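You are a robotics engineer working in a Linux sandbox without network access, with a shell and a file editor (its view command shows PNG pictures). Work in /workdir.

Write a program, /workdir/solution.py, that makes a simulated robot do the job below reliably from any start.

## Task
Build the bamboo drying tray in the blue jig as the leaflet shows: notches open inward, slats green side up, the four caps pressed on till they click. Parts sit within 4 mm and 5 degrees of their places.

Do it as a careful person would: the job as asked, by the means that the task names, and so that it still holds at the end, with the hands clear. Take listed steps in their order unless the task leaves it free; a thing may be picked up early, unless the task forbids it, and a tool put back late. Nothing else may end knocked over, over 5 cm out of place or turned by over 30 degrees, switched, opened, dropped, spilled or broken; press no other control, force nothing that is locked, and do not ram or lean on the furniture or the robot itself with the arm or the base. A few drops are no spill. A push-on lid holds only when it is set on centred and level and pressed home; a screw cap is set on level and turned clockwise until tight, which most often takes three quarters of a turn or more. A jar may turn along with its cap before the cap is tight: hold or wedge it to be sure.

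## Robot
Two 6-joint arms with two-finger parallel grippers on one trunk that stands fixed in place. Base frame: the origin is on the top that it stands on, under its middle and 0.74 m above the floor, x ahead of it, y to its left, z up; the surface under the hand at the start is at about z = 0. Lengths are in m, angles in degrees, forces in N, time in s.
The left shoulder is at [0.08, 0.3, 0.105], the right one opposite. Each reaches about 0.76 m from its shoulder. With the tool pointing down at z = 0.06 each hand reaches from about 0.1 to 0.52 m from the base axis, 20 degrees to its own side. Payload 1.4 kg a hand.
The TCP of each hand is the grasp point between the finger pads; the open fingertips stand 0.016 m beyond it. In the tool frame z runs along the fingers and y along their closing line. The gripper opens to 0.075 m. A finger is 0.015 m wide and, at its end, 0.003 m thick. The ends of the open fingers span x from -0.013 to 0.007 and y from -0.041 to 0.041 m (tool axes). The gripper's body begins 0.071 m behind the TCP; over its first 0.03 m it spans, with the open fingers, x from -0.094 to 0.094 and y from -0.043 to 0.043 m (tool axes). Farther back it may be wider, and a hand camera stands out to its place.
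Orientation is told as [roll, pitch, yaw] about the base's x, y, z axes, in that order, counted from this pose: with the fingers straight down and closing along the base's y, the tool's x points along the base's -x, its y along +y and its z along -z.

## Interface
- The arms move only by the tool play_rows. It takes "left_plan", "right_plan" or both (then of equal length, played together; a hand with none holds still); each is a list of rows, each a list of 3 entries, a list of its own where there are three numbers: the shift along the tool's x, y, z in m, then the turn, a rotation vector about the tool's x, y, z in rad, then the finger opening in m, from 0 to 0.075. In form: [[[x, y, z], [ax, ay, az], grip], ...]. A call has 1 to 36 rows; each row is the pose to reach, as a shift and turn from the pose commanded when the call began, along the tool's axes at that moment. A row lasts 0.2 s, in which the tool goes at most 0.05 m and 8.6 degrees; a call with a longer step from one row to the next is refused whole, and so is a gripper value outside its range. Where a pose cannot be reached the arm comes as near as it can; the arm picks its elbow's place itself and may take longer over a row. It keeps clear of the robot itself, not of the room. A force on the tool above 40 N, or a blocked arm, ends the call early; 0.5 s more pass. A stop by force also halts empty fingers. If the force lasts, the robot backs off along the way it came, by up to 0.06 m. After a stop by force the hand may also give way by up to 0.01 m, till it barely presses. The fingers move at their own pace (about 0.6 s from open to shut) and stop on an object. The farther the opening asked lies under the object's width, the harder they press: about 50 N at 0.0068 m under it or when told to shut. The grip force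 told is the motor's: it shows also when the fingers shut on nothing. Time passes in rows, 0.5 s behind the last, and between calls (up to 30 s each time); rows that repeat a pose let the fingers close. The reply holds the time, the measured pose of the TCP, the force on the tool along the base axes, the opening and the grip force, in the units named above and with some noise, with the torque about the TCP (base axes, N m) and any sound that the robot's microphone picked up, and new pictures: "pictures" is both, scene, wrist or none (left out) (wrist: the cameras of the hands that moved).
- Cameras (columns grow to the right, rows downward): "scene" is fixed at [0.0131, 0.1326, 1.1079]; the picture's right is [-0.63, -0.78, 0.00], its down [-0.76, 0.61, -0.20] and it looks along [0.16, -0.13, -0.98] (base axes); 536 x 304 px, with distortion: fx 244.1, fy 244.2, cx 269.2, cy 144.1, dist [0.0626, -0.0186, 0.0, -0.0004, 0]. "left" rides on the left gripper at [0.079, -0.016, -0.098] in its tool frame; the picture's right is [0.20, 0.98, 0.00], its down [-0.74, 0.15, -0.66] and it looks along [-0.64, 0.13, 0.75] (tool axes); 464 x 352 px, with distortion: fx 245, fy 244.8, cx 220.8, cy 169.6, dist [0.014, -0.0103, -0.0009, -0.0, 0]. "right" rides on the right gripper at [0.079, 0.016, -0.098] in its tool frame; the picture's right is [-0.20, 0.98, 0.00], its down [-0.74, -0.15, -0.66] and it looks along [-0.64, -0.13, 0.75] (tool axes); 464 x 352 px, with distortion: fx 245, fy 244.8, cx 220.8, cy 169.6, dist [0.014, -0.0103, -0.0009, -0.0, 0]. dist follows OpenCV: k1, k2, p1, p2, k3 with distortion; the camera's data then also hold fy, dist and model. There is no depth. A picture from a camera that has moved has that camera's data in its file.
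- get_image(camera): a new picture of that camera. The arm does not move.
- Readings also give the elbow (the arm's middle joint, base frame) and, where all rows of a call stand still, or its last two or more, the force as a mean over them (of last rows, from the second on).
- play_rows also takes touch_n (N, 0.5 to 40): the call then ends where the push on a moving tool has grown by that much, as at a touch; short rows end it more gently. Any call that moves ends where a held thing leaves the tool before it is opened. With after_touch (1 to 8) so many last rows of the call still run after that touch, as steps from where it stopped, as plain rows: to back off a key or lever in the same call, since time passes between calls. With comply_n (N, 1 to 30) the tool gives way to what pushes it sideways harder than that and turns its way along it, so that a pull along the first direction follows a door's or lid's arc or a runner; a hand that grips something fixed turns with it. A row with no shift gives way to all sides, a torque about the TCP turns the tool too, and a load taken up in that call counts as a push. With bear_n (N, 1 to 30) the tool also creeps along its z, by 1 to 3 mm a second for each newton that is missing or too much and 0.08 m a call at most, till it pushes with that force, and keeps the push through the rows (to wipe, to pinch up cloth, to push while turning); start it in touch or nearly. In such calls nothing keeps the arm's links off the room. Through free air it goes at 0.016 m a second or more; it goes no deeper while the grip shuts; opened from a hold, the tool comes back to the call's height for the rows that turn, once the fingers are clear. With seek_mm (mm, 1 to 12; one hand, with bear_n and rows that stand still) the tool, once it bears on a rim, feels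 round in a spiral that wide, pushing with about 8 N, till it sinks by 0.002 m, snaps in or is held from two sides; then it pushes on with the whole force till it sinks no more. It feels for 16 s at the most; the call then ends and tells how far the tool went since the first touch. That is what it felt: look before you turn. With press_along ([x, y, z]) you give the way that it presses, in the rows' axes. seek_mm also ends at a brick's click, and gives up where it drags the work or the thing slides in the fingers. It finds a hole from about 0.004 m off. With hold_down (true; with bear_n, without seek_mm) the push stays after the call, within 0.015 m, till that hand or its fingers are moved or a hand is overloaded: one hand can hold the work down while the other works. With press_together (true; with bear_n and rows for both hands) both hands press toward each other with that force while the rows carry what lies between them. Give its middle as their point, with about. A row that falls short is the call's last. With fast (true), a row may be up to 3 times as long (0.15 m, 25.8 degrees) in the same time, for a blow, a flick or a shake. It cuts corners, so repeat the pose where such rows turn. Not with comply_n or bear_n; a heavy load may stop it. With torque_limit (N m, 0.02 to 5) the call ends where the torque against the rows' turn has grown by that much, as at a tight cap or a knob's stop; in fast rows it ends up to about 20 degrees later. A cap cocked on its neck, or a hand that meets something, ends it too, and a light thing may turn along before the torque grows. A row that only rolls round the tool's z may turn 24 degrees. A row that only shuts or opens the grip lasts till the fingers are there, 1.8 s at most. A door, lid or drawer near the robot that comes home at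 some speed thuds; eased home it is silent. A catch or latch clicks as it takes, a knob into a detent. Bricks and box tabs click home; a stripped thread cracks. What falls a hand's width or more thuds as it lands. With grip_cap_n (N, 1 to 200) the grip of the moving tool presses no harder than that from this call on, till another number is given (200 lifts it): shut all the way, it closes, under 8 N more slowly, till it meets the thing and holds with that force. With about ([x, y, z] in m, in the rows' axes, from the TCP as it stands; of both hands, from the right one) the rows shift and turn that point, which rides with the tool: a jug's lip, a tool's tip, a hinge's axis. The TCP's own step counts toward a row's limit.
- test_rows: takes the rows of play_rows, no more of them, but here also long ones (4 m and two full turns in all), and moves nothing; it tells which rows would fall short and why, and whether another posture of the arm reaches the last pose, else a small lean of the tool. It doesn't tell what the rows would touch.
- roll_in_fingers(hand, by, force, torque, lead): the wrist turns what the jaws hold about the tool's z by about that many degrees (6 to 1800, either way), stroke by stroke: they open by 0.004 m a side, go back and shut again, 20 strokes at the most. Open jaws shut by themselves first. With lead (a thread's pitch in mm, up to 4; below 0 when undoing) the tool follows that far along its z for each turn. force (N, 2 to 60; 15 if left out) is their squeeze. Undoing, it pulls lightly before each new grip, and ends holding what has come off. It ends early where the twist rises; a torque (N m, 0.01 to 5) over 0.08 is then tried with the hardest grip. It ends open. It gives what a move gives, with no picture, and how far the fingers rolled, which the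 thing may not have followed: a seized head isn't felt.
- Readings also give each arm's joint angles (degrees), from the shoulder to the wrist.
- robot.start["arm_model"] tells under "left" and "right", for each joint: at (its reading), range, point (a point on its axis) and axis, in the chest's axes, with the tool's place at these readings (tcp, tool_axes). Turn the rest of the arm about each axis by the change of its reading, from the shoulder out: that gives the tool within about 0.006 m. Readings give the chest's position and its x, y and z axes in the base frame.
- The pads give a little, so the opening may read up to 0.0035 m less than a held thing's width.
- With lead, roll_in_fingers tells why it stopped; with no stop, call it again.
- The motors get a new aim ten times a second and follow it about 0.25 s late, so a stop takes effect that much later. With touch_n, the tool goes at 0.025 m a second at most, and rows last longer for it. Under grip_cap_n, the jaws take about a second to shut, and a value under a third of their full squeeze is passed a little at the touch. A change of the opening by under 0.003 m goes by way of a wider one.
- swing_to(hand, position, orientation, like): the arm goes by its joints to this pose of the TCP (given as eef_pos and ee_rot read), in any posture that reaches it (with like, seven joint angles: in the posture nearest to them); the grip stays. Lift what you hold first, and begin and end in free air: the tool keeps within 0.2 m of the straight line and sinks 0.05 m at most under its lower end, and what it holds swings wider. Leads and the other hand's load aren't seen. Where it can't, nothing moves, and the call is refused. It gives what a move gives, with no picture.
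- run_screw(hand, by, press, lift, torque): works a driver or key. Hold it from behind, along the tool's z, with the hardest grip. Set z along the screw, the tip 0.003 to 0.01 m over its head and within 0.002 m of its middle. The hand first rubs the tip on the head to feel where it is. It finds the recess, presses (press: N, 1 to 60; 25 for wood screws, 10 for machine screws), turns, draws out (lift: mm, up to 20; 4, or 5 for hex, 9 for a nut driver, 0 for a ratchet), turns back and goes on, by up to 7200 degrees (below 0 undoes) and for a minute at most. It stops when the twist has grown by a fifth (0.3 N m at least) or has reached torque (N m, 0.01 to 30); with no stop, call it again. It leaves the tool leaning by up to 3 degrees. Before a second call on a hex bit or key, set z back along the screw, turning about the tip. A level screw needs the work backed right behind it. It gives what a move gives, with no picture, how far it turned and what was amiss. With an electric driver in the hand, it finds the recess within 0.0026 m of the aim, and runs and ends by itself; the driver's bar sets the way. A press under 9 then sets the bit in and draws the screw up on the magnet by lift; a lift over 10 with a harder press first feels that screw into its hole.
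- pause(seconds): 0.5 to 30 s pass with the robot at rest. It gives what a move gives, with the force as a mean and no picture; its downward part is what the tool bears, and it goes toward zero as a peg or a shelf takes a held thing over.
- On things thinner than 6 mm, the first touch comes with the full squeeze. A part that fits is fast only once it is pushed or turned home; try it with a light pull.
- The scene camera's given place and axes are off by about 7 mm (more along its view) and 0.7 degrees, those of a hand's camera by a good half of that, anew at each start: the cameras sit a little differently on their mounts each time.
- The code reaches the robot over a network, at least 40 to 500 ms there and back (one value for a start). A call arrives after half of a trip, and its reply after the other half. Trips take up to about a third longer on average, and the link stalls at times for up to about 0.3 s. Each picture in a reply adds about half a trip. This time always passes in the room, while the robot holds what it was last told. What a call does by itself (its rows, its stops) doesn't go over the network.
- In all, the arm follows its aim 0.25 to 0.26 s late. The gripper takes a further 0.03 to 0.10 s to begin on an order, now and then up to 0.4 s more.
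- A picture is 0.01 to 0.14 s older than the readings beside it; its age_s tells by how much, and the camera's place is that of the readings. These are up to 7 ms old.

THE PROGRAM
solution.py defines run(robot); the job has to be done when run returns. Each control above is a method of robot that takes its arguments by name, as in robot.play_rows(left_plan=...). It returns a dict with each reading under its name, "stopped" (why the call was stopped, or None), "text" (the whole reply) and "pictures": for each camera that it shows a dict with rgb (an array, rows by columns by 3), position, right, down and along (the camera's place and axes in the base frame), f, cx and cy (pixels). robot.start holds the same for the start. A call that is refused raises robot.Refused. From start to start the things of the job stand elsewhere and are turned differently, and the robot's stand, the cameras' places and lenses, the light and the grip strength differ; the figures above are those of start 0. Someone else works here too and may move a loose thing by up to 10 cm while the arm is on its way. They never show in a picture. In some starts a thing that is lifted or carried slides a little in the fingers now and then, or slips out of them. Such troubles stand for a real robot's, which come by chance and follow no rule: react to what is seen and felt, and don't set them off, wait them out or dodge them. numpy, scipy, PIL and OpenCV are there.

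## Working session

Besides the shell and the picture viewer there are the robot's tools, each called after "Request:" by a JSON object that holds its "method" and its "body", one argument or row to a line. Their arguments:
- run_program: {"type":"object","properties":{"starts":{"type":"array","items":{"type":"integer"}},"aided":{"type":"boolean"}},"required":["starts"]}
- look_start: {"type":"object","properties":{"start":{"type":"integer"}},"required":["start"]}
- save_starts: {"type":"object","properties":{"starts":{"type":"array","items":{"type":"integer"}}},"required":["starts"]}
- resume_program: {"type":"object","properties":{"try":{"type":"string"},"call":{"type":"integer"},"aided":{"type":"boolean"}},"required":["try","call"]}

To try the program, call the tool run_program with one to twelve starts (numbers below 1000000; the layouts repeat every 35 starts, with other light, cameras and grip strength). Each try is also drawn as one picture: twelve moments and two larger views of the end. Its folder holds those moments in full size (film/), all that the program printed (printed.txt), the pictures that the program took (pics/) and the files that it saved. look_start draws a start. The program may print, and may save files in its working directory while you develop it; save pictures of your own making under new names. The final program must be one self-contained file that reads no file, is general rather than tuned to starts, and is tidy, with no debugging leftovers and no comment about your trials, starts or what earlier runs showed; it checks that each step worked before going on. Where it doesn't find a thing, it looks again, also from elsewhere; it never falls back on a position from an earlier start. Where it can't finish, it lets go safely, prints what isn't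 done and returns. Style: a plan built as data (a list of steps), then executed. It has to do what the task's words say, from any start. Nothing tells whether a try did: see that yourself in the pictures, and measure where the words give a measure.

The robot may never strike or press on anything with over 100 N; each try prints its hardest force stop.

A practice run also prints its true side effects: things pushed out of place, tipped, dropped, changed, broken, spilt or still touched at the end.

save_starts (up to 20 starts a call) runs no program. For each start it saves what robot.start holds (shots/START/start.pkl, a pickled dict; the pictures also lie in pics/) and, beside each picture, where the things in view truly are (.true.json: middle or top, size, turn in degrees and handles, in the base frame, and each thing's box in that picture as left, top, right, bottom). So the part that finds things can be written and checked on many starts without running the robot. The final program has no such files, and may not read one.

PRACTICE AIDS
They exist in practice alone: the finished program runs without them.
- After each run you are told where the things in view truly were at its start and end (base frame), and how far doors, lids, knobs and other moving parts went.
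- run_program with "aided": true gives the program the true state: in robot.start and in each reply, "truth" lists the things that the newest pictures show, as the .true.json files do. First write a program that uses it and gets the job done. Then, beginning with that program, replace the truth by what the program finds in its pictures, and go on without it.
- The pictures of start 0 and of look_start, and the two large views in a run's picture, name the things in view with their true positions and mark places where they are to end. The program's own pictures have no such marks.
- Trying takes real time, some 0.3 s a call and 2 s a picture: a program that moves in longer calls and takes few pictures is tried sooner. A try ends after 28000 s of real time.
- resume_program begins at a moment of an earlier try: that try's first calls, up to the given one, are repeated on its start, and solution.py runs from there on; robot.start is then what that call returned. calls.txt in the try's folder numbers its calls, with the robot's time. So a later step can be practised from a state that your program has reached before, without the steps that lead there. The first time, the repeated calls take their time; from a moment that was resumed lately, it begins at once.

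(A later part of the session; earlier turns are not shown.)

```bash
cd /workdir; cat src/f_room.py
```

```text
# ---------------------------------------------------------------- room for the hands

def finger_points():
    """Points on a finger's lower end, y from its jaw outward."""
    points = []
    for z in np.array([14.9, 12, 9, 5, 0, -6, -12]) * MM:
        x0, x1, inner, outer = (np.interp(-z, -FINGER[:, 0], FINGER[:, k]) for k in range(1, 5))
        points += [(x, y, z) for x in np.linspace(x0, x1, int((x1 - x0) / (4 * MM)) + 2) for y in (inner, outer)]
    return np.array(points)


def body_points():
    """Points on the rest of the hand: the camera, the fingers' roots, the palm and the wrist."""
    camera = product((0.068, 0.09), (-0.03, -0.015, 0, 0.015, 0.03), (-0.09, -0.11))
    roots = [(x, s * (0.015 + np.interp(-z, -FINGER[:, 0], FINGER[:, 4])), z) for z in (-0.025, -0.04, -0.055)
             for x in np.linspace(np.interp(-z, -FINGER[:, 0], FINGER[:, 1]), 0.006, 6) for s in (-1, 0, 1)]
    palm = product(np.linspace(-0.094, 0.006, 8), np.linspace(-0.043, 0.043, 7), [-0.066])
    wrist = product((-0.08, -0.044, -0.01), (-0.035, 0, 0.035), (-0.13, -0.2))
    return np.array([*camera, *roots, *palm, (0.01, 0, -0.11), (0.025, 0, -0.11), (0.045, 0, -0.11), *wrist])


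FINGER_POINTS, BODY_POINTS = finger_points(), body_points()
BODY_CORNERS = BODY_POINTS[ConvexHull(BODY_POINTS).vertices]
FEET = [(lathe(0, [(0.045, 0), (0.045, 0.16)], HAND), foot * [1, 1, 0]) for foot in SHOULDER.values()]
FEET += [(lathe(0, [(0.06, 0), (0.06, 0.7)], HAND), TRUNK[0])]


def jaw_points(opening):
    return np.vstack([(FINGER_POINTS + [0, opening / 2, 0]) * [1, s, 1] for s in (1, -1)])


class Room:
    """The robot's feet and the parts that lie about, but for one or only one: as solids, and as heights."""

    def __init__(self, belief, without=None, only=None, feet=FEET):
        base = belief.arms["right"].base_pose()
        parts = [part for part in ([only] if only else belief.parts) if part is not without and not part.holder]
        placed = [(solid, part.pose) for part in parts for solid in part.form.shape.solids]
        placed += [(solid, base @ pose(foot)) for solid, foot in feet]
        self.solids = [(apply(T, solid.corners), solid.bounds @ inverse(T)) for solid, T in placed]
        self.height = np.zeros(CELLS, np.float32)
        for corners, _ in sorted(self.solids, key=lambda solid: solid[0][:, 2].max()):
            cover(self.height, corners, float(corners[:, 2].max()))
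        self.wide = grown(self.height, 8 * MM)

    def gap(self, poses, points):
        """The least height of these points over what lies under them or close beside."""
        world = apply(poses, points)
        return (world[..., 2] - self.wide[cells_of(world)]).min(-1)

    def clearance(self, poses, points, enough=0.01):
        """The least distance of these points from any solid; below zero inside one."""
        world = apply(poses, points)
        least, low, high = np.full(len(world), enough), world.min(1) - enough, world.max(1) + enough
        for corners, planes in self.solids:
            near = ((corners.max(0) > low) & (corners.min(0) < high)).all(1)
            if near.any():
                least[near] = np.minimum(least[near], (world[near] @ planes[:, :3].T + planes[:, 3]).max(-1).min(-1))
        return least

    def resting(self, form, T):
        """How a part comes to rest if it is let down over this place."""
        T, half = levelled(T, 0), form.length / 2 - 3 * MM
        along, slopes = np.linspace(-half, half, 60), np.linspace(-0.4, 0.4, 161) * (form.kind != "cap")
        heights = self.height[cells_of(apply(T, along[:, None] * [1, 0, 0]))]
        middles = (heights - slopes[:, None] * along).max(1) + 1e-4 * np.abs(slopes)
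        return raised(T, middles.min()) @ pose(axes=turn((0, -np.arctan(slopes[middles.argmin()]), 0)))


def risk(foreign, poses, points=BODY_CORNERS):
    """How deep these points may reach into foreign things, with a margin."""
    world = apply(poses, points)
    height = foreign[cells_of(world)]
    return ((height > 0) * np.maximum(height + 0.02 - world[..., 2], 0)).max(-1)


# ---------------------------------------------------------------- choosing grasps

OPEN = 0.075
NEVER, RELAY_COST, DRAG_COST = 1000.0, 3.0, 9.0
PAD = np.array([0.0005, 0, 0.009])
SIGHT = np.linspace([0.079, 0, -0.098], PAD, 30)
TIP_HEIGHT = {"batten": 3 * MM, "rail": 2.5 * MM, "slat": 2 * MM, "strip": 2 * MM, "cap": 4 * MM}


def tilted(tilt):
    """Tool axes with the camera looking along +x and the fingers leaning that way."""
    return pose(axes=turn((0, -tilt, 0)) @ TOOL_DOWN)


def pivot(degrees):
    """A turn about the pads, in the tool's frame."""
    return about(PAD, (0, degrees * DEG, 0))


@cache
class Grasps:
    """The ways to hold a part of some form, as poses of the tool in the part's frame."""

    def __init__(self, form):
        half, rows = form.length / 2, []
        behind, tilts = [half], [-15, 0, 10, 20, 28, 36, 42, 47, 51]
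        if form.kind == "cap":
            tilts += [54] + [-25, -35] * form.tipped
        else:
            behind = np.r_[0.011, np.arange(0.02, half + 0.001, 0.0175), half + 0.02, 2 * half - 0.03]
        for tilt, back, way in product(tilts, behind, form.likes if form.round else (np.eye(4), HALF_TURN)):
            axes = tilted(tilt * DEG)
            height = max(TIP_HEIGHT[form.kind] - apply(axes, FINGER_POINTS)[:, 2].min(),
                         3 * MM - apply(axes, BODY_POINTS)[:, 2].min())
            tool = pose((back - half - apply(axes, [PAD])[0, 0], 0, height)) @ axes
            # The camera should see the part's near end while the part is fitted.
            end = inverse(tool) @ [-half, 0, form.height, 1]
            hidden = np.arctan2(0.079 - end[0], end[2] + 0.098) < 9 * DEG
            carry = 0.3 * (abs(back - half) / 0.06) ** 2 + ((tilt - 18) / 45) ** 2 + (back < 0.02 < half)
            fitting = 2.5 * hidden + (max(tilt - (15 if form.round else 25), 0) / 10) ** 2 + (max(10 - tilt, 0) / 20) ** 2
            rows.append((way @ tool, apply(way, [[back - half, 0, 0]])[0], carry, fitting + 3 * (back < 0.03 < half)))
        self.tools, self.points, self.carry, self.fitting = (np.array(column) for column in zip(*rows))


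@dataclass
class Move:
    """What is done with a part at one go: "fit", "lay", "tip" or "hand over" after a grasp;
    "drag" or "steady" with the shut fingertips."""
    way: str
    cost: float
    part: Part
    side: str
    tool: np.ndarray
    opening: float = 0.0
    target: np.ndarray = None


class Planner:
    """Finds the cheapest way to bring a part to its place, by way of resting places if need be."""

    def __init__(self, belief, foreign, bare, part):
        self.arms, self.foreign, self.bare = list(belief.arms.values()), foreign, bare
        self.part, self.form, self.grasps = part, part.form, Grasps(part.form)
        self.room, self.own = Room(belief, without=part), Room(belief, only=part)

    def reach_costs(self, tools):
        """For each arm and each pose of the tool: how awkward it is to get there."""
        costs = np.full((len(self.arms), *tools.shape[:-2]), 2 * NEVER)
        for cost, arm in zip(costs, self.arms):
            room = arm.joints(tools)[1] / DEG
            able = room > 2
            chosen = tools[able]
            above = arm.joints(raised(chosen, 0.04))[1] / DEG
            gap = self.room.gap(chosen, BODY_CORNERS)
            cost[able] = (np.maximum(1 - room[able] / 12, 0) ** 2 * 2 + np.clip(1 - above / 4, 0, 3) * 0.3
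                          + np.clip(1 - gap / 0.015, 0, 1) ** 2 * 3 + NEVER * (gap < MM) + 100 * risk(self.foreign, chosen))
        return costs

    def crowding(self, tools):
        """How tight it is round the fingers, with the least opening that suits and takes in nothing else."""
        openings = np.minimum(self.form.width + np.array([2, 4, 6, 9, 13, 20, 30, 42, 60]) * MM, OPEN)
        own, others = (np.array([room.clearance(tools, jaw_points(opening), 6 * MM) for opening in openings])
                       for room in (self.own, self.room))
        gaps = np.minimum(own, np.minimum.accumulate(others))
        gap, body = gaps.max(0), np.minimum(self.own.gap(tools, BODY_POINTS), self.room.gap(tools, BODY_POINTS))
        cost = 6 * (1 - gap / (6 * MM)) ** 4 + 3 * np.maximum(1 - body / 0.012, 0) ** 2
        if self.form.kind == "cap":
            cost += 5 * (self.room.clearance(tools, SIGHT) < 0)
        return cost + NEVER * ((gap < -MM) | (body < 0)), openings[gaps.argmax(0)]

    @cached_property
    def starts(self):
        """For each arm and grasp: its cost, the angle by which the part swings as the jaws shut, and their opening."""
        grasps, T = self.grasps, self.part.pose
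        best = np.full((len(self.arms), len(grasps.tools)), NEVER)
        swings, openings = np.zeros(best.shape), np.zeros(best.shape)
        for swing in np.array([0] if self.form.kind == "cap" else [0, -15, 15, -30, 30, -45, 45]) * DEG:
            swung, halfway = (np.array([T @ about(point, angle * UP) for point in grasps.points]) for angle in (swing, swing / 2))
            tools = swung @ grasps.tools
            cost = self.reach_costs(tools) + grasps.carry + (2.5 + abs(swing) / (20 * DEG)) * (swing != 0)
            for failed in self.part.failed:
                cost += 4 * np.exp(-(np.linalg.norm((tools - failed)[:, :3] * [2, 2, 2, 50], axis=(1, 2))) ** 2)
            able = (cost < best).any(0)
            if not able.any():
                continue
            crowding, opening = np.zeros((2, len(tools)))
            crowding[able], opening[able] = self.crowding(tools[able])
            if swing:
                outline = self.form.underside() + 5 * MM * UP
                for poses in (swung[able], halfway[able]):
                    crowding[able] += 4 * ((self.room.clearance(poses, outline) < MM) | (risk(self.foreign, poses, outline) > 0))
            better = (cost + crowding < best) & able
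            best, swings, openings = (np.where(better, new, old) for new, old in
                                      ((cost + crowding, best), (swing, swings), (opening, openings)))
        return best, swings, openings

    def goal_costs(self, goals):
        """For each arm, each of these poses and each grasp: the cost of fitting the part there."""
        tools = goals[:, None] @ self.grasps.tools
        costs = self.reach_costs(tools) + self.grasps.fitting
        if self.form.round:
            costs += [(arm.joints(tools)[0][..., 5] / (50 * DEG)) ** 2 for arm in self.arms]
        able = (costs < NEVER).any(0)
        if able.any():
            fingers = self.room.clearance(tools[able], jaw_points(self.form.width + 6 * MM))
            costs[:, able] += NEVER * (fingers < MM) + 3 * np.maximum(1 - self.room.gap(tools[able], BODY_POINTS) / 0.012, 0) ** 2
        return costs

    def held_costs(self, goals):
        """For each of these poses: the cost of fitting the part there as it is held."""
        k = np.linalg.norm(self.grasps.tools - inverse(self.part.own_pose()), axis=(1, 2)).argmin()
        return self.goal_costs(goals)[self.arms.index(self.part.holder), :, k]

    def resting_places(self):
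        """Poses on the table or on the jig where the part can lie with room round it, and how doubtful each is."""
        chance = np.random.default_rng(len(self.part.failed))
        spots = np.array([flat(*row) for row in chance.uniform([-0.2, -0.4, -np.pi], [0.27, 0.38, np.pi], (12000, 3))])
        cells = cells_of(apply(spots, self.form.underside(0.015, 0.022)))
        level = spots[:, 2, 3] = self.room.height[cells].max(1)
        middle = np.abs(apply(spots, self.form.corners() * [0.5, 1, 0])[..., :2]) < [0.09, 0.11]
        on_jig = (np.abs(level - JIG_TOP) < 0.1 * MM) & middle.all((1, 2))
        unknown = np.where(on_jig, 0, 1 - self.bare[cells].mean(1))
        doubt = 3 * (unknown > 0) + 30 * unknown + NEVER * (~on_jig & (level > 0) | (self.foreign[cells].max(1) > 0))
        best = np.argsort(doubt, kind="stable")[:900]
        return spots[best], doubt[best]

    def move(self, way, onward, targets=None):
        """The cheapest grasp, given what each arm and grasp costs from there on and where it brings the part."""
        costs, swings, openings = self.starts
        arm, k = at = np.unravel_index((costs + onward).argmin(), costs.shape)
        tool = about(self.grasps.points[k], swings[at] * UP) @ self.grasps.tools[k]
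        return Move(np.broadcast_to(way, costs.shape)[at], (costs + onward)[at], self.part, self.arms[arm].side, tool,
                    openings[at], None if targets is None else targets[at])

    def barred(self, side):
        """A cost for each arm that rules out all but this one, if one is named."""
        return np.array([[NEVER * (side not in (None, arm.side))] for arm in self.arms])

    def move_to(self, goals, side=None):
        """The first move on the way to any of these poses, where the hand on this side is to fit the part."""
        if not self.form.tipped:
            way, costs = "fit", self.goal_costs(goals) + self.barred(side)[:, None]
        elif self.form.kind == "cap":
            way, (goals, costs) = "tip", self.tipping()
        else:
            return self.hand_over()
        onward, targets, ways = costs.min(1), goals[costs.argmin(1)], np.full(costs[:, 0].shape, way)
        if (self.starts[0] + onward).min() > RELAY_COST + 1.5 and self.starts[0].min() < NEVER:
            spots, doubt = self.resting_places()
            rest = self.reach_costs(spots[:, None] @ self.grasps.tools)
            for _ in range(2):
                from_spot = (rest + (onward + self.grasps.carry)[:, None]).min((0, 2)) + doubt + RELAY_COST
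                by_spot = rest + from_spot[:, None]
                better = by_spot.min(1) < onward
                onward, ways[better], targets[better] = np.minimum(onward, by_spot.min(1)), "lay", spots[by_spot.argmin(1)[better]]
        return self.move(ways, onward, targets)

    def aside(self, goals):
        """Where to lay down the part that is held, to take it again; and the pivot that the hand needs for that."""
        spots, doubt = self.resting_places()
        onward = np.zeros((2, 1)) if self.form.tipped else self.goal_costs(goals).min(1)
        rest = self.reach_costs(spots[:, None] @ self.grasps.tools) + self.grasps.carry
        doubt += np.minimum((rest + onward[:, None]).min((0, 2)), rest.min((0, 2)) + 2 * RELAY_COST)
        doubt += 3 * np.linalg.norm(spots[:, :3, 3] - self.part.pose[:3, 3], axis=1)
        leans = np.array([0, -8, 8, -16, 16, -28, 28])
        tools = spots[:, None] @ inverse(self.part.own_pose()) @ np.array([pivot(lean) for lean in leans])
        costs = self.reach_costs(tools)[self.arms.index(self.part.holder)] + doubt[:, None] + np.abs(leans) / 2
        spot, lean = np.unravel_index(costs.argmin(), costs.shape)
        return spots[spot], leans[lean]

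    def tipping(self):
        """Poses in which a cap is pitched so far that it falls on its next face, and the costs of setting it there."""
        spots, doubt = self.resting_places()
        pitched = pose(axes=turn((0, -62 * DEG, 0)))
        targets = spots @ raised(pitched, MM - apply(pitched, self.form.corners())[:, 2].min())
        doubt += 5 * np.linalg.norm(spots[:, :2, 3], axis=1)
        return targets, self.reach_costs(targets[:, None] @ self.grasps.tools) + doubt[:, None]

    def meeting(self, giver, held):
        """How the other hand takes the part over so that it holds it upright: the cost, the giver's pose, the grasp."""
        upright, held = UPRIGHT[self.form.kind], held @ self.form.upright
        grasps, first = Grasps(upright), self.arms.index(giver)
        theirs = np.vstack([jaw_points(upright.width), jaw_points(upright.width + 0.03), BODY_POINTS])
        mine = cKDTree(np.vstack([jaw_points(self.form.width), jaw_points(self.form.width + 0.02), BODY_POINTS]))
        apart = mine.query(apply(held @ grasps.tools, theirs))[0].min(1)
        rows = np.random.default_rng(0).uniform([0.24, -0.05, 0.16, -180, -15, -180], [0.4, 0.05, 0.22, 180, 15, 180], (5000, 6))
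        places = np.tile(np.eye(4), (len(rows), 1, 1))
        places[:, :3, 3], places[:, :3, :3] = rows[:, :3], Rotation.from_euler("xyz", rows[:, 3:], degrees=True).as_matrix()

        def cost(number, tools):
            """Each hand should point toward the other's side."""
            inward = -np.sign(SHOULDER[self.arms[number].side][1]) * tools[..., 1, 2]
            return self.reach_costs(giver.base_pose() @ tools)[number] + 20 * np.maximum(0.6 - inward, 0)

        giving = cost(first, places @ inverse(held))
        best = np.argsort(giving)[:300]
        costs = (giving[best, None] + cost(1 - first, places[best, None] @ grasps.tools) + grasps.carry
                 + 8 * np.maximum(1 - apart / 0.03, 0) ** 2 + NEVER * (apart < 0.01))
        place, k = np.unravel_index(costs.argmin(), costs.shape)
        return costs.min(), giver.base_pose() @ places[best[place]] @ inverse(held), grasps.tools[k]

    def hand_over(self):
        """The move that takes a tipped part so that the other hand can take it over."""
        costs = self.starts[0]
        onward = np.full(costs.shape, NEVER)
        for arm, k in zip(*np.unravel_index(np.argsort(costs, axis=None)[:24], costs.shape)):
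            if costs[arm, k] < (costs + onward).min() - 1:
                onward[arm, k] = self.meeting(self.arms[arm], inverse(self.grasps.tools[k]))[0]
        return self.move("hand over", onward)

    def touch(self, way, tools, costs):
        """The cheapest move that sets the shut fingertips on the part, with one of these poses of the tool."""
        world = self.part.pose @ tools
        body = np.minimum(self.own.gap(world, BODY_POINTS), self.room.gap(world, BODY_POINTS))
        costs = costs + self.reach_costs(world) + 3 * np.maximum(1 - body / 0.012, 0) ** 2
        costs += NEVER * (self.room.clearance(world, jaw_points(0)) < 0)
        arm, k = at = np.unravel_index(costs.argmin(), costs.shape)
        return Move(way, costs[at], self.part, self.arms[arm].side, tools[k])

    def steady(self, side, other):
        """The move with which the hand on this side holds a strip down, well away from the other hand's pose."""
        tips, shifts = Grasps(UPRIGHT["cap"]), np.array([-0.09, -0.06, -0.03, 0.03, 0.06, 0.09])
        tools = np.vstack([pose((x, 0, self.form.height - TIP_HEIGHT["cap"])) @ tips.tools for x in shifts])
        world = self.part.pose @ tools
        apart = cKDTree(apply(other, BODY_POINTS)).query(apply(world, BODY_CORNERS))[0].min(1)
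        costs = np.tile(tips.carry, len(shifts)) + 10 * np.maximum(1 - apart / 0.12, 0) ** 2 + NEVER * (apart < 0.04)
        return self.touch("steady", tools, costs + 8 * (0.3 - np.linalg.norm(world[:, :2, 3] - other[:2, 3], axis=1)) + self.barred(side))

    def drag(self):
        """The move that draws the part out of a tight spot, under the shut fingertips."""
        tools = raised(self.grasps.tools, self.form.height - TIP_HEIGHT[self.form.kind])
        move, T, outline = self.touch("drag", tools, 5 * self.grasps.carry), self.part.pose, self.form.underside() + 5 * MM * UP
        ways = 0.03 * UPRIGHT["cap"].likes[:, :3, 0]
        room = sum(self.room.clearance(np.array([pose(share * way) @ T for way in ways]), outline, 0.03) for share in (0.3, 0.6, 1))
        move.target = pose(ways[room.argmax()]) @ T
        return move
```

```bash
cd /workdir; cat src/h_eyes.py
```

```text
# ---------------------------------------------------------------- looking

SEEN = 0.42
# Where the robot is taken to stand till the jig is found.
STAND = flat(-0.3, 0.1, 0)
VIEWS = np.array([flat(0, 0, swing * DEG) @ flat(radius, 0, roll * DEG, z) @ tilted(tilt * DEG)
                  for swing, radius, roll, (tilt, z) in
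                  product(range(-96, 97, 8), np.arange(0.18, 0.55, 0.06), range(-105, 106, 35),
                          ((0, 0.11), (15, 0.17), (20, 0.11), (28, 0.22)))])


@dataclass
class Shot:
    hand: Hand
    reply: dict
    picture: Picture
    clear: np.ndarray

    def sharpness(self, points):
        return sharpness(self.picture, self.clear, self.picture.pose, points)[0]


class Eyes:
    """Finds the jig and the parts, and keeps their poses up to date."""

    def __init__(self, robot):
        self.robot, self.belief = robot, Belief(robot.start, STAND)
        self.foreign, self.bare = np.zeros(CELLS, np.float32), np.zeros(CELLS, np.uint8)
        self.hands = {side: Hand(robot, self.belief, side, self.foreign) for side in SHOULDER}
        self.lenses, self.clear, self.chance = {}, {}, np.random.default_rng(0)
        # Where lost parts may lie, and where parts were looked for in vain: forms with poses.
        self.hints, self.ghosts = [], []
        self.first_sight = past_robot(self.scene(robot.start), self.belief.arms.values())

    def use(self, side):
        for other in self.hands.values():
            if other.side != side:
                other.park()
        return self.hands[side]

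    def picture(self, hand):
        pictures = hand.reply.get("pictures") or {}
        if hand.side not in pictures:
            pictures = self.robot.get_image(camera=hand.side)["pictures"]
        return Picture(pictures[hand.side])

    def look(self, hand, part, guesses, enough=SEEN):
        """Corrects the state from the hand's picture if it shows the part near one of these poses.

        Each guess is a pose, its doubt, and by how much better it must fit than the first.
        """
        picture, number, fits = self.picture(hand), self.belief.parts.index(part), []

        def attempt(T, doubt, handicap):
            with self.belief.supposing():
                part.anchor = T
                part.loosen(doubt)
                self.belief.state.loosen(hand.arm.play, spread([0.3 * DEG * (handicap > 0)] * 6))
                fit = self.belief.fit(hand.arm, picture)
                offset = picture.offset(number, part.form) if part.kind != "cap" else 0
                shifted = part.own_pose(fit.mean) @ pose((offset, 0, 0)), doubt + spread([MM] * 3, [0] * 3), handicap
            fits.append((fit.score(part) - handicap, fit, T, abs(offset) > 2.5 * MM and shifted))
            log("    try", round(fit.score(part), 2), "offset", round(offset / MM), "shows %.2f" % picture.shows(number))
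            return fit.score(part)

        for guess in guesses:
            if attempt(*guess) > 0.65 + 2 * guess[2]:
                break
        shifted = max(fits, key=lambda row: row[0])[3]
        if shifted:
            attempt(*shifted)
        _, fit, T, _ = max(fits, key=lambda row: row[0])
        log("   look %.2f" % fit.overall, [round(float(row[1].score(part)), 2) for row in fits], "took", [row[1] for row in fits].index(fit), fit.scores.get(part, (0, 0))[1])
        if max(fit.overall, fit.score(part) - 0.12) < SEEN or fit.score(part) < enough:
            return False
        part.anchor = T
        self.belief.accept(fit)
        return True

    def spot(self, hand, part, size):
        """Whether the picture shows a part that lies free about where it is thought to."""
        return self.look(hand, part, [(part.pose, part.form.doubt_at(part.pose, each), handicap)
                                      for each, handicap in ((size, 0), (size, 0.04), (9 * MM, 0.1))])

    def has_shifted(self, hand, part):
        """Whether a small part looks otherwise in the fingers than it did when it was taken."""
        picture = self.picture(hand)
        picture.pose = hand.arm.camera(self.belief.state.mean)[0]
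        middle = picture.pixels(picture.local(apply(part.pose, [0.65 * part.form.height * UP])))[0]
        return picture.moved_since(part.as_taken, middle)

    def tell_ends(self, hand, part):
        """Turns a part round in the belief, if its two ends differ and the picture fits that better."""
        if len(part.form.likes) == 1:
            picture, scores = self.picture(hand), []
            for T in (part.pose, part.pose @ HALF_TURN):
                with self.belief.supposing():
                    part.put(T, part.form.doubt_at(T, 2 * MM))
                    scores.append(self.belief.fit(hand.arm, picture).score(part))
            log("   ends", np.round(scores, 2))
            if scores[1] > scores[0] + 0.04:
                part.put(T, part.form.doubt_at(T, 2 * MM))

    def calibrate(self):
        """Learns from the fingers how each camera sits, and draws the arms back."""
        for side, hand in self.hands.items():
            if side not in self.clear:
                self.belief.accept(self.belief.fit(hand.arm, self.picture(hand), fingers=True))
                hand.grip = 0.0
                inward = hand.aim + [-np.sign(SHOULDER[side][1]) * 8 * DEG, -4 * DEG, 0, 0, 0, 0]
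                hand.go([inward, PARKED, PARKED, PARKED], picture=True)
                hand.parked = True
                picture = self.lenses[side] = self.picture(hand)
                picture.pose = hand.arm.camera(self.belief.state.mean)[0]
                self.clear[side] = past_fingers(picture, hand.arm.bodies(hand.tool))

    def scene(self, reply):
        picture = Picture(reply["pictures"]["scene"])
        picture.pose = self.belief.arms["right"].base_pose() @ picture.pose
        return picture

    def scene_chart(self):
        """The table as the scene camera shows it; what the parked arms hide is filled in from its first picture."""
        for hand in self.hands.values():
            hand.park()
        picture, chart = self.scene(self.robot.get_image(camera="scene")), Chart()
        chart.add(picture, past_robot(picture, self.belief.arms.values()))
        chart.add(self.scene(self.robot.start), self.first_sight)
        return chart

    def hand_chart(self):
        self.foreign[:] = self.scene_chart().foreign()
        return self.chart(self.tour(self.table_points((0, 0), 0.4), 8, 0.2))

    def chart(self, shots, level=0.0):
        chart = Chart(level)
        for shot in shots:
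            with self.belief.recalling(shot.hand.arm, shot.reply):
                shot.picture.pose = shot.hand.arm.camera(self.belief.state.mean)[0]
            chart.add(shot.picture, shot.clear)
        return chart

    def viewpoints(self, points, sides=SHOULDER):
        """All safe poses to look from, with their cameras' places and how sharply each shows these points."""
        room, views, cameras, sharp = Room(self.belief), [], [], []
        for side in sides:
            hand = self.hands[side]
            tools = hand.arm.base_pose() @ pose(SHOULDER[side] * [1, 1, 0]) @ VIEWS
            tools = tools[(hand.arm.joints(tools)[1] > 2 * DEG) & (room.gap(tools, BODY_POINTS) > 0.03)
                          & (risk(self.foreign, tools) == 0)]
            camera = tools @ inverse(hand.tool) @ hand.arm.camera(self.belief.state.mean)[0]
            views += [(side, T) for T in tools]
            cameras.append(camera[:, :3, 3])
            sharp += [sharpness(self.lenses[side], self.clear[side], some, points)[0].astype(np.float32)
                      for some in np.array_split(camera, 30)]
        return views, np.vstack(cameras), np.vstack(sharp)

    def best_views(self, views, worth, count):
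        """The worthiest views, unlike each other."""
        tools = np.array([T for _, T in views])
        for _ in range(count):
            side, T = views[worth.argmax()]
            worth = worth * (1 - 0.8 * np.exp(-(((tools - T)[:, :3] * [1, 1, 1, 10]) ** 2).sum((1, 2))))
            yield side, T

    def shoot(self, side, T):
        hand = self.use(side)
        here = hand.arm.tool_at(hand.aim)
        if hand.grip > 0 and hand.aloft(here)[2, 3] > here[2, 3] + 5 * MM:
            hand.glide(hand.aloft(here))
        hand.grip = 0.0
        hand.travel(T, picture=True)
        picture = self.picture(hand)
        picture.pose = hand.arm.camera(self.belief.state.mean)[0]
        return Shot(hand, hand.reply, picture, self.clear[side] & past_robot(picture, self.belief.arms.values(), hand.arm))

    def learn(self, shot, part=None, enough=0.55):
        """Corrects the state from a shot, if that fits well enough."""
        with self.belief.recalling(shot.hand.arm, shot.reply):
            fit = self.belief.fit(shot.hand.arm, shot.picture)
            if fit.score(part) > enough:
                self.belief.accept(fit)
        return fit

    def find_jig(self, charting):
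        """Sets the frame on the jig, roughly from a chart that is made thus, and then exactly from each hand."""
        for arm in self.belief.arms.values():
            arm.anchor = STAND
        found = [T for T in charting().find(UPRIGHT["jig"])
                 if all(np.linalg.norm(T[:3, 3] - hand.foot) < 0.76 and T[0, 3] > hand.foot[0] for hand in self.hands.values())]
        if not found:
            raise Trouble("the jig is not to be seen")
        # The jig looks the same both ways round; take the way that faces ahead.
        frame = found[0] if found[0][0, 0] > 0 else found[0] @ HALF_TURN
        for arm in self.belief.arms.values():
            arm.anchor = inverse(frame) @ arm.anchor
        self.foreign[:] = self.scene_chart().foreign()
        shots = []
        for side in self.hands:
            views, _, sharp = self.viewpoints(UPRIGHT["jig"].shape.samples[::40, :3], [side])
            tries = (self.shoot(*view) for view in self.best_views(views, np.minimum(sharp, 0.5).sum(1), 7))
            good = list(islice((shot for shot in tries if self.learn(shot).overall > 0.55), 3))
            if len(good) < 2:
                raise Trouble(f"the {side} camera does not find the jig")
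            shots += good
        return shots

    def in_play(self, points):
        """Whether a part could lie at these points."""
        reach = np.min([np.linalg.norm(points - hand.foot, axis=-1) for hand in self.hands.values()], 0)
        ahead = points[..., 0] > self.hands["left"].foot[0] - 0.1
        return (reach < 0.76) & ahead & (np.abs(points[..., 1]) < 0.47) & (self.foreign[cells_of(points)] == 0)

    def table_points(self, centre, radius):
        points = GRID[::12, ::12].reshape(-1, 3)
        return points[self.in_play(points) & (np.linalg.norm(points[:, :2] - centre, axis=1) < radius)]

    def tour(self, points, count, enough, shots=()):
        """Takes so many more shots, chosen to show all these points sharply, and each from several sides."""
        views, _, sharp = self.viewpoints(points)
        sharp = np.clip(sharp - 0.2, 0, enough) * self.chance.uniform(0.85, 1, (len(views), 1)).astype(np.float32)
        seen, tools, chosen = np.zeros(len(points), np.float32), np.array([T for _, T in views]), []
        for shot in shots:
            seen = np.maximum(seen, np.clip(shot.sharpness(points) - 0.2, 0, enough))
        fresh = np.ones(len(views))
        for _ in range(count):
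            best = ((np.maximum(sharp - seen, 0) + 0.03 * sharp).sum(1) * fresh).argmax()
            chosen.append(views[best])
            seen = np.maximum(seen, sharp[best])
            fresh *= 1 - 0.8 * np.exp(-(((tools - tools[best])[:, :3] * [1, 1, 1, 8]) ** 2).sum((1, 2)))
        chosen.sort(key=lambda view: (self.hands[view[0]].parked, view[0], self.hands[view[0]].arm.joints(view[1])[0][0]))
        shots = list(shots)
        for view in chosen:
            shots.append(self.shoot(*view))
            self.learn(shots[-1])
        return shots

    def survey(self, centre=(0, 0), radius=1.0, shots=(), untouched=False):
        """Looks over the table round a point and finds the parts that are missing; untouched ones lie upright on it."""
        shots = self.tour(self.table_points(centre, radius), round(4 + 12 * radius), 0.3 if radius > 0.3 else 0.6, shots)
        charts = [self.chart(shots, level) for level in ([0] if untouched else [0, 0.022, 0.044])]
        for kinds in (("slat", "rail", "batten", "strip"), ("cap",)):
            forms = [form for kind in kinds if self.belief.missing(kind) for form in FORMS[kind]
                     if not (untouched and form.tipped)]
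            guesses = [guess for form, chart in product(forms, charts) for guess in self.guesses(form, chart, centre, radius)]
            self.identify(guesses + [hint for hint in self.hints if hint[0] in forms], shots)
        for shot in shots:
            self.learn(shot, enough=0.5)
        self.bare[:] = np.where(charts[0].sharp > 0.2, charts[0].bare(), self.bare)
        return charts[0]

    def guesses(self, form, chart, centre, radius):
        """The poses, on the table or on what stands there, in which a chart may show a part of this form."""
        room = Room(self.belief)
        places = [T for T in chart.find(form, self.belief.parts, centre, radius) if self.in_play(T[:3, 3])]
        places = places[:len(self.belief.missing(form.kind)) + 4]
        places += [T for T in (room.resting(form, T) for T in places) if T[2, 3] > MM]
        return [(form, T @ way) for T in places if abs(T[2, 3] + form.height - CHART_HEIGHT - chart.level) < 0.014
                for way in ([np.eye(4), HALF_TURN] if len(form.likes) == 1 else [np.eye(4)])]

    def identify(self, guesses, shots):
        """Tries these forms and poses against the pictures, and keeps what fits best."""
        trials = []
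        for form, T in guesses:
            rating, T = self.trial(self.belief.missing(form.kind)[0], form, T, shots)
            in_vain = sum(0.08 * (ghost.kind == form.kind) + 0.04 * (ghost is form)
                          for ghost, there in self.ghosts if np.linalg.norm((T - there)[:3, 3]) < 0.01)
            trials.append((rating - in_vain - 0.03 * form.tipped - 0.03 * (T[2, 3] > MM), form, T))
        for rating, form, T in sorted(trials, key=lambda trial: -trial[0]):
            core = form.underside(-4 * MM, -4 * MM) * [0.8, 1, 1] + (min(form.height, 0.016) - 3 * MM) * UP
            log("  trial", form.kind, FORMS[form.kind].index(form), round(rating, 2), T[:3, 3].round(3), round(yaw_of(T) / DEG), len(self.belief.missing(form.kind)))
            if rating > SEEN and self.belief.missing(form.kind) and Room(self.belief, feet=()).clearance(T[None], core)[0] > 0:
                self.belief.missing(form.kind)[0].put(T, form.doubt_at(T, 3 * MM), form=form)
                log("  FOUND")

    def trial(self, part, form, T, shots):
        """How well the part, put about here, fits the pictures that show the place best; and where it then lies."""
        points, ratings = apply(T, form.underside()), [(0, 4)]
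        with self.belief.supposing():
            part.put(T, form.doubt_at(T, 6 * MM), form=form)
            for shot in sorted(shots, key=lambda shot: -np.sqrt(shot.sharpness(points)).sum())[:3]:
                score, count = self.learn(shot, part, SEEN).scores.get(part, (0, 0))
                if count:
                    share = shot.picture.shows(self.belief.parts.index(part))
                    ratings.append((score * min(share / 0.7, 1) + 0.2 * (share - 1), count))
                if count > 40 and max(ratings)[0] < 0.1:
                    break
                part.loosen(form.lying(1.5 * MM))
            T = part.pose
        rating, count = np.array(ratings).T
        return np.average(rating, weights=count), T

    def search(self):
        """Looks for the parts that were lost from sight, in ever wider circles round where they may be."""
        while self.hints:
            form, T = self.hints[0]
            sought = self.belief.missing(form.kind)
            for radius in (0.17, 0.3, 1.0):
                if self.belief.missing(form.kind) and len(self.table_points(T[:2, 3], radius)):
                    self.survey(T[:2, 3], radius)
            self.hints = [hint for hint in self.hints if hint[0].kind != form.kind]
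            for part in sought:
                if part.kind == "cap" and part in self.belief.parts:
                    self.scrutinise(part)

    def scrutinise(self, part):
        """Looks at a small part from close by and from several sides, to tell on which face it lies."""
        T = part.pose
        shots = self.tour(apply(T, part.form.corners()), 4, 1.5)
        guesses = [(form, T @ flat(0, 0, yaw * DEG)) for form in FORMS[part.kind] for yaw in range(0, 360, 360 if form.round else 45)]
        part.forget()
        self.identify(guesses, shots)

    def side_views(self, hand, part):
        """Poses from which this hand's camera sees the part from its side, where a raised end shows."""
        points = apply(part.pose, part.form.ends + part.form.height * UP)
        views, cameras, sharp = self.viewpoints(np.vstack([points, points.mean(0) + 0.02 * UP]), [hand.side])
        rays = points[None] - cameras[:, None]
        oblique = np.abs(rays @ part.pose[:3, 1]) / np.linalg.norm(rays, axis=2)
        way = np.linalg.norm((np.array([T for _, T in views]) - hand.tool)[:, :3] * [1, 1, 1, 4], axis=(1, 2))
        worth = (sharp.min(1) + 0.05 * sharp.mean(1)) * (0.1 + np.minimum(oblique, 0.55).min(1)) / (4 + way)
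        return self.best_views(views, worth, 2)
```

```bash
cd /workdir; cat src/d_belief.py; cat src/b_shapes.py
```

```text
# ---------------------------------------------------------------- what is known: arms and parts in one filter

def tool_reading(reply, side):
    axes = Rotation.from_euler("xyz", reply[side + "_ee_rot"], degrees=True).as_matrix() @ TOOL_DOWN
    return pose(reply[side + "_eef_pos"], axes)


class Filter:
    def __init__(self):
        self.mean, self.cov = np.zeros(0), np.zeros((0, 0))

    def add(self, cov, mean=0.0):
        at = np.arange(len(cov)) + len(self.mean)
        self.mean, self.cov = np.r_[self.mean, np.zeros(len(cov)) + mean], block_diag(self.cov, cov)
        return at

    def loosen(self, at, cov):
        self.cov[np.ix_(at, at)] += cov

    def reset(self, at, cov):
        self.mean[at] = self.cov[at] = self.cov[:, at] = 0
        self.loosen(at, cov)


class ArmModel:
    """Where an arm's tool and camera truly are, given its readings."""
    PLAY = 0.11 * DEG

    def __init__(self, state, start, side, base):
        self.state, self.side, self.anchor = state, side, base
        self.reply, self.opening = start, start[side + "_gripper_width"]
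        self.q = joints_for(side, tool_reading(start, side))[0]
        self.mount = inverse(tool_reading(start, side)) @ Picture(start["pictures"][side]).pose
        # The joints' zero errors are largely made up for in the usual posture.
        T, points, axes = forward(side, np.array([0, 25, 77, 78, 0, 0]) * DEG)
        tied = np.eye(12)
        tied[:3, 6:] = -base[:3, :3] @ np.cross(axes, T[:3, 3] - points).T
        doubt = spread(np.array([15, 15, 4]) * MM, np.array([0.5, 0.7, 1.5, 0.6, 0.8, 0.8, 2.7, 2.7, 2.2]) * DEG)
        self.base, self.zeros = np.split(state.add(tied @ doubt @ tied.T), 2)
        self.sag = state.add(spread(np.array([0, 1, 1, 2, 2, 0]) * DEG), np.array([0, 1, 1, 3.5, 1.5, 0]) * DEG)
        self.play = state.add(spread([self.PLAY] * 6))
        self.seat = state.add(spread([4 * MM] * 3, [0.45 * DEG] * 3))

    def read(self, reply):
        self.reply, self.opening = reply, reply[self.side + "_gripper_width"]
        q = joints_for(self.side, tool_reading(reply, self.side))[0]
        travel, self.q, state = np.abs(q - self.q), q, self.state
        kept = np.exp(-travel / (1.5 * DEG))
        state.mean[self.play] *= kept
        state.cov[self.play] *= kept[:, None]
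        state.cov[:, self.play] *= kept
        state.loosen(self.play, np.diag(self.PLAY ** 2 * (1 - kept ** 2)))
        state.loosen(self.zeros, np.diag((0.03 * DEG) ** 2 * travel))

    def levers(self, q):
        T, points, axes = forward(self.side, q)
        return -np.cross(axes, apply(T, [[0.035, 0, -0.11]]) - points)[:, 2]

    def joint_errors(self, q, x):
        return x[self.zeros] + x[self.play] + x[self.sag] * self.levers(q)

    def base_pose(self):
        return nudged(self.anchor, self.state.mean[self.base])

    def tool(self, x=None):
        """The tool's pose, and its twist for a change of each entry of the state."""
        x = self.state.mean if x is None else x
        base = nudged(self.anchor, x[self.base])
        T, points, axes = forward(self.side, self.q + self.joint_errors(self.q, x))
        axes = axes @ base[:3, :3].T
        screws, change = np.c_[np.cross(apply(base, points), axes), axes].T, np.zeros((6, len(x)))
        change[:, self.base], change[:, self.sag] = twists(base[:3, 3]), screws * self.levers(self.q)
        change[:, self.zeros] = change[:, self.play] = screws
        return base @ T, change

    def camera(self, x):
        tool, change = self.tool(x)
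        T = tool @ nudged(self.mount, x[self.seat])
        change[:, self.seat] = twists(T[:3, 3], tool[:3, :3])
        return T, change

    def joints(self, T):
        """The joint readings that put the tool at these poses, and the least room left to any limit."""
        T = inverse(self.base_pose()) @ T
        q, bent = joints_for(self.side, T)
        q = q - (self.joint_errors(q, self.state.mean) if q.ndim == 1 else self.state.mean[self.zeros])
        room = np.minimum(np.minimum(q - LIMITS[:, 0], LIMITS[:, 1] - q).min(-1), 4 * body_gap(self.side, q, T))
        return q, np.minimum(room, np.minimum(bent, q[..., 2] - BEND) - 10 * DEG)

    def tool_at(self, q):
        return self.base_pose() @ forward(self.side, q + self.joint_errors(q, self.state.mean))[0]

    def bodies(self, tool):
        jaws = [tool @ pose((0, s * self.opening / 2, 0)) for s in (1, -1)]
        return [*zip(FINGERS[self.side], jaws), (PALM, tool)]


class Part:
    """A part's pose: in the jig's frame, or in the tool's frame while a hand holds it."""

    def __init__(self, state, kind):
        self.state, self.kind, self.at = state, kind, state.add(np.zeros((6, 6)))
        self.form, self.anchor, self.holder, self.slot = UPRIGHT[kind], None, None, None
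        self.firm, self.held_up, self.as_taken = True, 0, None
        # The grasps that came to nothing, and the steps at whose pins a cap did not click.
        self.failed, self.misfits = [], []

    def put(self, T, doubt, holder=None, form=None):
        self.anchor, self.holder, self.form = T, holder, form or self.form
        self.state.reset(self.at, doubt)

    def forget(self):
        self.slot = None
        self.put(None, np.zeros((6, 6)))

    def loosen(self, doubt):
        self.state.loosen(self.at, doubt)

    def own_pose(self, x=None):
        return nudged(self.anchor, (self.state.mean if x is None else x)[self.at])

    def placed(self, x):
        frame, change = self.holder.tool(x) if self.holder else (np.eye(4), np.zeros((6, len(x))))
        T = frame @ self.own_pose(x)
        change[:, self.at] = twists(T[:3, 3], frame[:3, :3])
        return T, change

    @property
    def pose(self):
        return self.placed(self.state.mean)[0]

    def miss(self, T):
        """How far each end is from where it would be in this pose."""
        return apply(self.pose, self.form.ends) - apply(T, self.form.ends)


@dataclass(eq=False)
class Fit:
    mean: np.ndarray
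    cov: np.ndarray
    scores: dict
    overall: float

    def score(self, part):
        """The share of this part's edges that the picture shows."""
        score, count = self.scores.get(part, (0, 0))
        return score * count / (count + 2) if part else self.overall


class Belief:
    def __init__(self, start, base):
        self.state = Filter()
        self.arms = {side: ArmModel(self.state, start, side, base) for side in SHOULDER}
        self.stock = [Part(self.state, kind) for kind, count in COUNT.items() for _ in range(count)]
        self.stock[0].anchor = np.eye(4)

    @property
    def parts(self):
        """The parts whose places are known."""
        return [part for part in self.stock if part.anchor is not None]

    def missing(self, kind):
        return [part for part in self.stock if part.anchor is None and part.kind == kind]

    @contextmanager
    def supposing(self):
        """What is assumed and learnt inside is forgotten afterwards."""
        mean, cov = self.state.mean.copy(), self.state.cov.copy()
        kept = [(part.anchor, part.form) for part in self.stock]
        yield
        self.state.mean, self.state.cov = mean, cov
        for part, (anchor, form) in zip(self.stock, kept):
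            part.anchor, part.form = anchor, form

    @contextmanager
    def recalling(self, arm, reply):
        """Inside, the arm stands as it did at this reply."""
        now = arm.reply
        arm.read(reply)
        yield
        arm.read(now)

    def view(self, arm, picture, x):
        """Puts the camera where the state says; gives the bodies, and how each moves against the camera."""
        picture.pose, camera_change = arm.camera(x)
        rows = [(part.form.shape, *part.placed(x)) for part in self.parts]
        for each in [arm] + [part.holder for part in self.parts if part.holder not in (None, arm)]:
            tool, change = each.tool(x)
            rows += [(*body, change) for body in each.bodies(tool)]
        picture.bodies = [row[:2] for row in rows]
        return picture.bodies, np.array([row[2] for row in rows]) - camera_change

    def fit(self, arm, picture, fingers=False):
        """Fits the state to a hand's picture, from coarse to fine.  Nothing is changed yet."""
        mean, cov, count = self.state.mean, self.state.cov, len(self.parts)
        wanted = (count, count + 1) if fingers else range(count)
        x, shrink = mean.copy(), 1.0
        bodies, changes = self.view(arm, picture, x)
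        picture.balance(bodies)
        for _ in range(5):
            edges = Edges(picture, bodies, wanted)
            if len(edges.body) < 15:
                return Fit(mean, cov, {}, 0.0)
            moved, gain = edges.measure(bodies)
            relative = changes @ cov @ changes.transpose(0, 2, 1)
            doubt = np.sqrt(np.abs(np.einsum("ni,nij,nj->n", gain, relative[edges.body], gain)))
            widest = shrink * np.percentile(doubt, 97)
            edges.search(int(np.clip(2.5 * widest + 2, 3, 60)))
            members = edges.body == np.arange(len(bodies))[:, None]
            for _ in range(5):
                blur = np.hypot(shrink * doubt, 0.7)
                gap, weight = edges.match(moved, blur)
                scores = members @ weight / np.maximum(members.sum(1), 1)
                trust = np.clip((scores - 0.15) / 0.25, 0, 1) * 0.3 / np.sqrt(1 + members.sum(1) / 200)
                weighted = gain * (weight * trust[edges.body] / blur ** 2)[:, None]
                info = (members @ (weighted[:, :, None] * gain[:, None]).reshape(-1, 36)).reshape(-1, 6, 6)
                stacked = changes.reshape(-1, len(x))
                info = stacked.T @ (info @ changes).reshape(-1, len(x))
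                pull = stacked.T @ (members @ (weighted * gap[:, None])).ravel()
                after = np.linalg.solve(np.eye(len(x)) + cov @ info, cov)
                x = mean + after @ (pull + info @ (x - mean))
                bodies, changes = self.view(arm, picture, x)
                moved, gain = edges.measure(bodies)
                shrink *= 0.72
            if widest < 2.5:
                break
        weight = edges.match(moved, np.full(len(moved), 0.7))[1]
        log("", picture.__dict__.update(edges=edges), quiet=True)
        scores = {part: (weight[seen].mean(), seen.sum()) for part, seen in zip(self.parts, members) if seen.any()}
        return Fit(x, (after + after.T) / 2, scores, weight.mean())

    def accept(self, fit):
        self.state.mean, self.state.cov = fit.mean.copy(), fit.cov.copy()
        for part in self.parts:
            part.anchor = part.own_pose()
            self.state.mean[part.at] = 0


# ---------------------------------------------------------------- shapes

TABLE, BLUE, BROWN, WOOD, GREEN, PITH, HOLE, HAND = range(8)
# Colours as (log brightness, red against green, yellow against blue).
PAINT = np.array([[0, 0, 0], [0.2, -0.41, -0.58], [-0.08, 0.14, 0.17], [0.47, -0.02, 0.18], [0.39, -0.21, 0.36],
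                  [0.5, -0.01, 0.12], [-0.9, 0.08, 0.25], [-0.55, -0.16, -0.25]]) + [4.55, 0.22, 0.34]
COLOUR_SPREAD, GLARE = np.array([0.3, 0.045, 0.08]), np.array([0.2, -0.08, -0.14])
PIN_X, PIN_Y, PITCH = 0.072, 0.132, 0.027
JIG_TOP, BATTEN_TOP, NOTCH_FLOOR, PIN_TOP = 0.012, 0.014, 0.010, 0.055
SIZE = {"jig": (0.204, 0.31, 0.012), "batten": (0.18, 0.024, 0.014), "rail": (0.29, 0.022, 0.018),
        "strip": (0.29, 0.022, 0.009), "slat": (0.156, 0.013, 0.010), "cap": (0.018, 0.018, 0.019)}
COUNT = {"jig": 1, "batten": 2, "rail": 2, "slat": 9, "strip": 2, "cap": 4}
# The ways a part can lie, upright first: its roll and pitch, the paint on top, and in how many turns it looks alike.
LIES = {"jig": [(0, 0, BLUE, 2)],
        "batten": [(0, 0, BROWN, 2), (90, 0, BROWN, 1)],
        "rail": [(0, 0, WOOD, 1), (90, 0, WOOD, 1), (-90, 0, WOOD, 1), (180, 0, WOOD, 1)],
        "slat": [(0, 0, GREEN, 2), (90, 0, WOOD, 1), (180, 0, WOOD, 2)],
        "strip": [(0, 0, BROWN, 2), (90, 0, BROWN, 2)],
        "cap": [(0, 0, WOOD, 18), (0, 90, WOOD, 1), (180, 0, WOOD, 18)]}


class Solid:
    """The convex hull of some points, in one colour."""

    def __init__(self, points, paint):
        points = np.asarray(points, float)
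        hull = ConvexHull(points)
        _, first, face = np.unique(hull.equations.round(6), axis=0, return_index=True, return_inverse=True)
        face = face.ravel()
        self.paint, self.corners, self.planes = paint, points[hull.vertices], hull.equations[first]
        self.bounds = np.vstack([self.planes, np.c_[np.eye(3), -points.max(0)], np.c_[-np.eye(3), points.min(0)]])
        self.edges = [(*points[np.delete(hull.simplices[i], k)], *self.planes[[face[i], face[j]], :3])
                      for (i, k), j in np.ndenumerate(hull.neighbors) if j > i and face[i] != face[j]]


class Shape:
    """Solids, with samples along their edges: point, step to the next, and the normals of both faces."""

    def __init__(self, solids):
        self.solids, rows = solids, []
        for a, b, n1, n2 in (edge for solid in solids for edge in solid.edges):
            length = np.linalg.norm(b - a)
            count = int(max(length / (1.5 * MM), length > 0.4 * MM))
            rows += [np.r_[a + (b - a) * (i + 0.5) / count, (b - a) / count, n1, n2] for i in range(count)]
        self.samples = np.array(rows)
        low, high = solids[0].corners.min(0) + [MM, MM, 0], solids[0].corners.max(0) - [MM, MM, 0]
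        self.inside = np.random.default_rng(0).uniform([*low[:2], high[2]], high, (400, 3))


def box(x, y, z, paint, chamfer=0.0):
    x, y = sorted(x), sorted(y)
    levels = (z[0], 0), (z[1] - chamfer, 0), (z[1], chamfer)
    return Solid([(u, v, h) for h, cut in levels for u in (x[0] + cut, x[1] - cut) for v in y], paint)


def bar(half_length, half_width, bottom, top, paint):
    return box((-half_length, half_length), (-half_width, half_width), (bottom, top), paint)


def tapered(levels, paint):
    """Levels: half length, half width and height."""
    return Solid([(u * x, v * y, z) for x, y, z in levels for u in (-1, 1) for v in (-1, 1)], paint)


def lathe(x, profile, paint):
    angles = np.arange(20) * np.pi / 10
    return Solid([(x + r * np.cos(a), r * np.sin(a), z) for r, z in profile for a in angles], paint)


def part_solids():
    """Each part about the middle of its underside, lying along x; a rail's notches open toward +y."""
    def holes(top):
        return [lathe(x, [(0.0039, -2e-5), (0.0039, top + 2e-5)], HOLE) for x in (-PIN_Y, PIN_Y)]

    teeth = [box((max((k - 5) * PITCH + 0.0071, -0.123), min((k - 4) * PITCH - 0.0071, 0.123)), (-0.007, 0.011),
                 (0.0102, 0.0183), WOOD, chamfer=0.0018) for k in range(10)]
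    wall = box((-0.123, 0.123), (-0.011, -0.007), (0.0102, 0.0183), WOOD)
    pins = [lathe(x, [(0.003, BATTEN_TOP), (0.003, 0.052), (0.0022, PIN_TOP)], WOOD) for x in (-PIN_X, PIN_X)]
    pockets = []
    for s, y in product((-1, 1), (-PIN_Y, PIN_Y)):
        pockets.append(box((s * 0.0921, s * 0.0997), (y - 0.0204, y + 0.0204), (JIG_TOP, 0.0182), BLUE))
        pockets += [box((s * 0.0605, s * 0.0921), (y + t * 0.0128, y + t * 0.0204), (JIG_TOP, 0.0182), BLUE)
                    for t in (-1, 1)]
    return {"jig": [bar(0.1017, 0.1548, 0, JIG_TOP, BLUE)] + pockets,
            "batten": [bar(0.0897, 0.0118, 0, BATTEN_TOP, BROWN)] + pins,
            "rail": [bar(0.1449, 0.011, 0, 0.0102, WOOD), wall] + teeth + holes(0.0102),
            "strip": [bar(0.1448, 0.0109, 0, 0.0092, BROWN)] + holes(0.0092),
            "slat": [tapered([(0.0781, 0.0062, 0), (0.0781, 0.0065, 0.0088)], PITH),
                     tapered([(0.0781, 0.0065, 0.0088), (0.0765, 0.003, 0.0099)], GREEN)],
            "cap": [lathe(0, [(0.0089, 0), (0.0089, 0.015), (0.0083, 0.017), (0.007, 0.0187)], WOOD),
                    lathe(0, [(0.0033, -2e-5), (0.0033, MM)], HOLE)]}


def block(size):
    """The corners of a block that stands on the origin."""
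    return np.array(list(product((-0.5, 0.5), (-0.5, 0.5), (0, 1)))) * size


class Form:
    """A kind of part lying on one of its faces, about the middle of that face and along x."""

    def __init__(self, kind, solids, roll, pitch, paint, likes):
        axes = turn(np.array([roll, pitch, 0]) * DEG)
        corners = block(SIZE[kind]) @ axes.T
        self.kind, self.paint, self.tipped, self.round = kind, paint, bool(roll or pitch), likes > 2
        self.size = self.length, self.width, self.height = np.ptp(corners, axis=0)
        self.upright = pose(self.size * [-0.5, -0.5, 0] - corners.min(0), axes)
        self.shape = Shape([Solid(apply(self.upright, solid.corners), solid.paint) for solid in solids])
        self.likes = np.array([flat(0, 0, 2 * np.pi * k / likes) for k in range(likes)])
        self.ends = np.array([[-0.5, 0, 0], [0.5, 0, 0]]) * self.length * (not self.round)

    def corners(self, extra=0.0):
        return block(self.size + [2 * extra, 2 * extra, 0])

    def underside(self, more_length=0.0, more_width=0.0):
        halves = self.length / 2 + more_length, self.width / 2 + more_width
        return np.array(list(product(*(np.linspace(-a, a, int(a / 0.006) + 2) for a in halves), [0])))

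    def lying(self, size):
        """The doubt about such a part that lies flat, its ends uncertain by about this much."""
        yaw = size / min(self.length, 0.12) * (not self.round)
        return spread(size, size, 0.05 * MM, 0.02 * DEG, 0.02 * DEG, yaw)

    def doubt_at(self, T, size):
        """The doubt about a part that was found here: off the table it may lie askew."""
        along = T[:3, 0]
        askew = block_diag(spread(0, 0, size / 2), (size / 0.05) ** 2 * np.outer(along, along)
                           + spread(size, size, 0) / max(self.length, 0.05) ** 2)
        return self.lying(size) + askew * (T[2, 3] > MM)


# A finger's sections in the tool frame: z, its span in x, its inner and outer face from the jaw.
FINGER = np.array([[14.9, -5.7, 6.5, -0.3, 2.4], [-12, -29.4, 7, 0.6, 6.9],
                   [-53.2, -66.9, 5.1, 3.4, 25.8], [-63, -80, 5.1, 3.4, 24.5]]) * MM


def finger_shape(sign, has_plate):
    solids = [Solid([(x, sign * y, s[0]) for s in FINGER[k:k + 2] for x in s[1:3] for y in s[3:]], HAND)
              for k in range(3)]
    if has_plate:
        return Shape(solids + [box((-0.02, 0.005), (-sign * 0.0342, sign * 0.0255), (-0.085, -0.0623), HAND)])
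    return Shape(solids + [box((-0.09, 0), (sign * 0.002, sign * 0.0255), (-0.085, -0.0625), HAND)])


FORMS = {kind: [Form(kind, solids, *way) for way in LIES[kind]] for kind, solids in part_solids().items()}
UPRIGHT = {kind: forms[0] for kind, forms in FORMS.items()}
FINGERS = {"left": (finger_shape(1, True), finger_shape(-1, False)),
           "right": (finger_shape(1, False), finger_shape(-1, True))}
PALM = Shape([box((-0.07, 0.002), (-0.042, 0.042), (-0.15, -0.069), HAND)])
```

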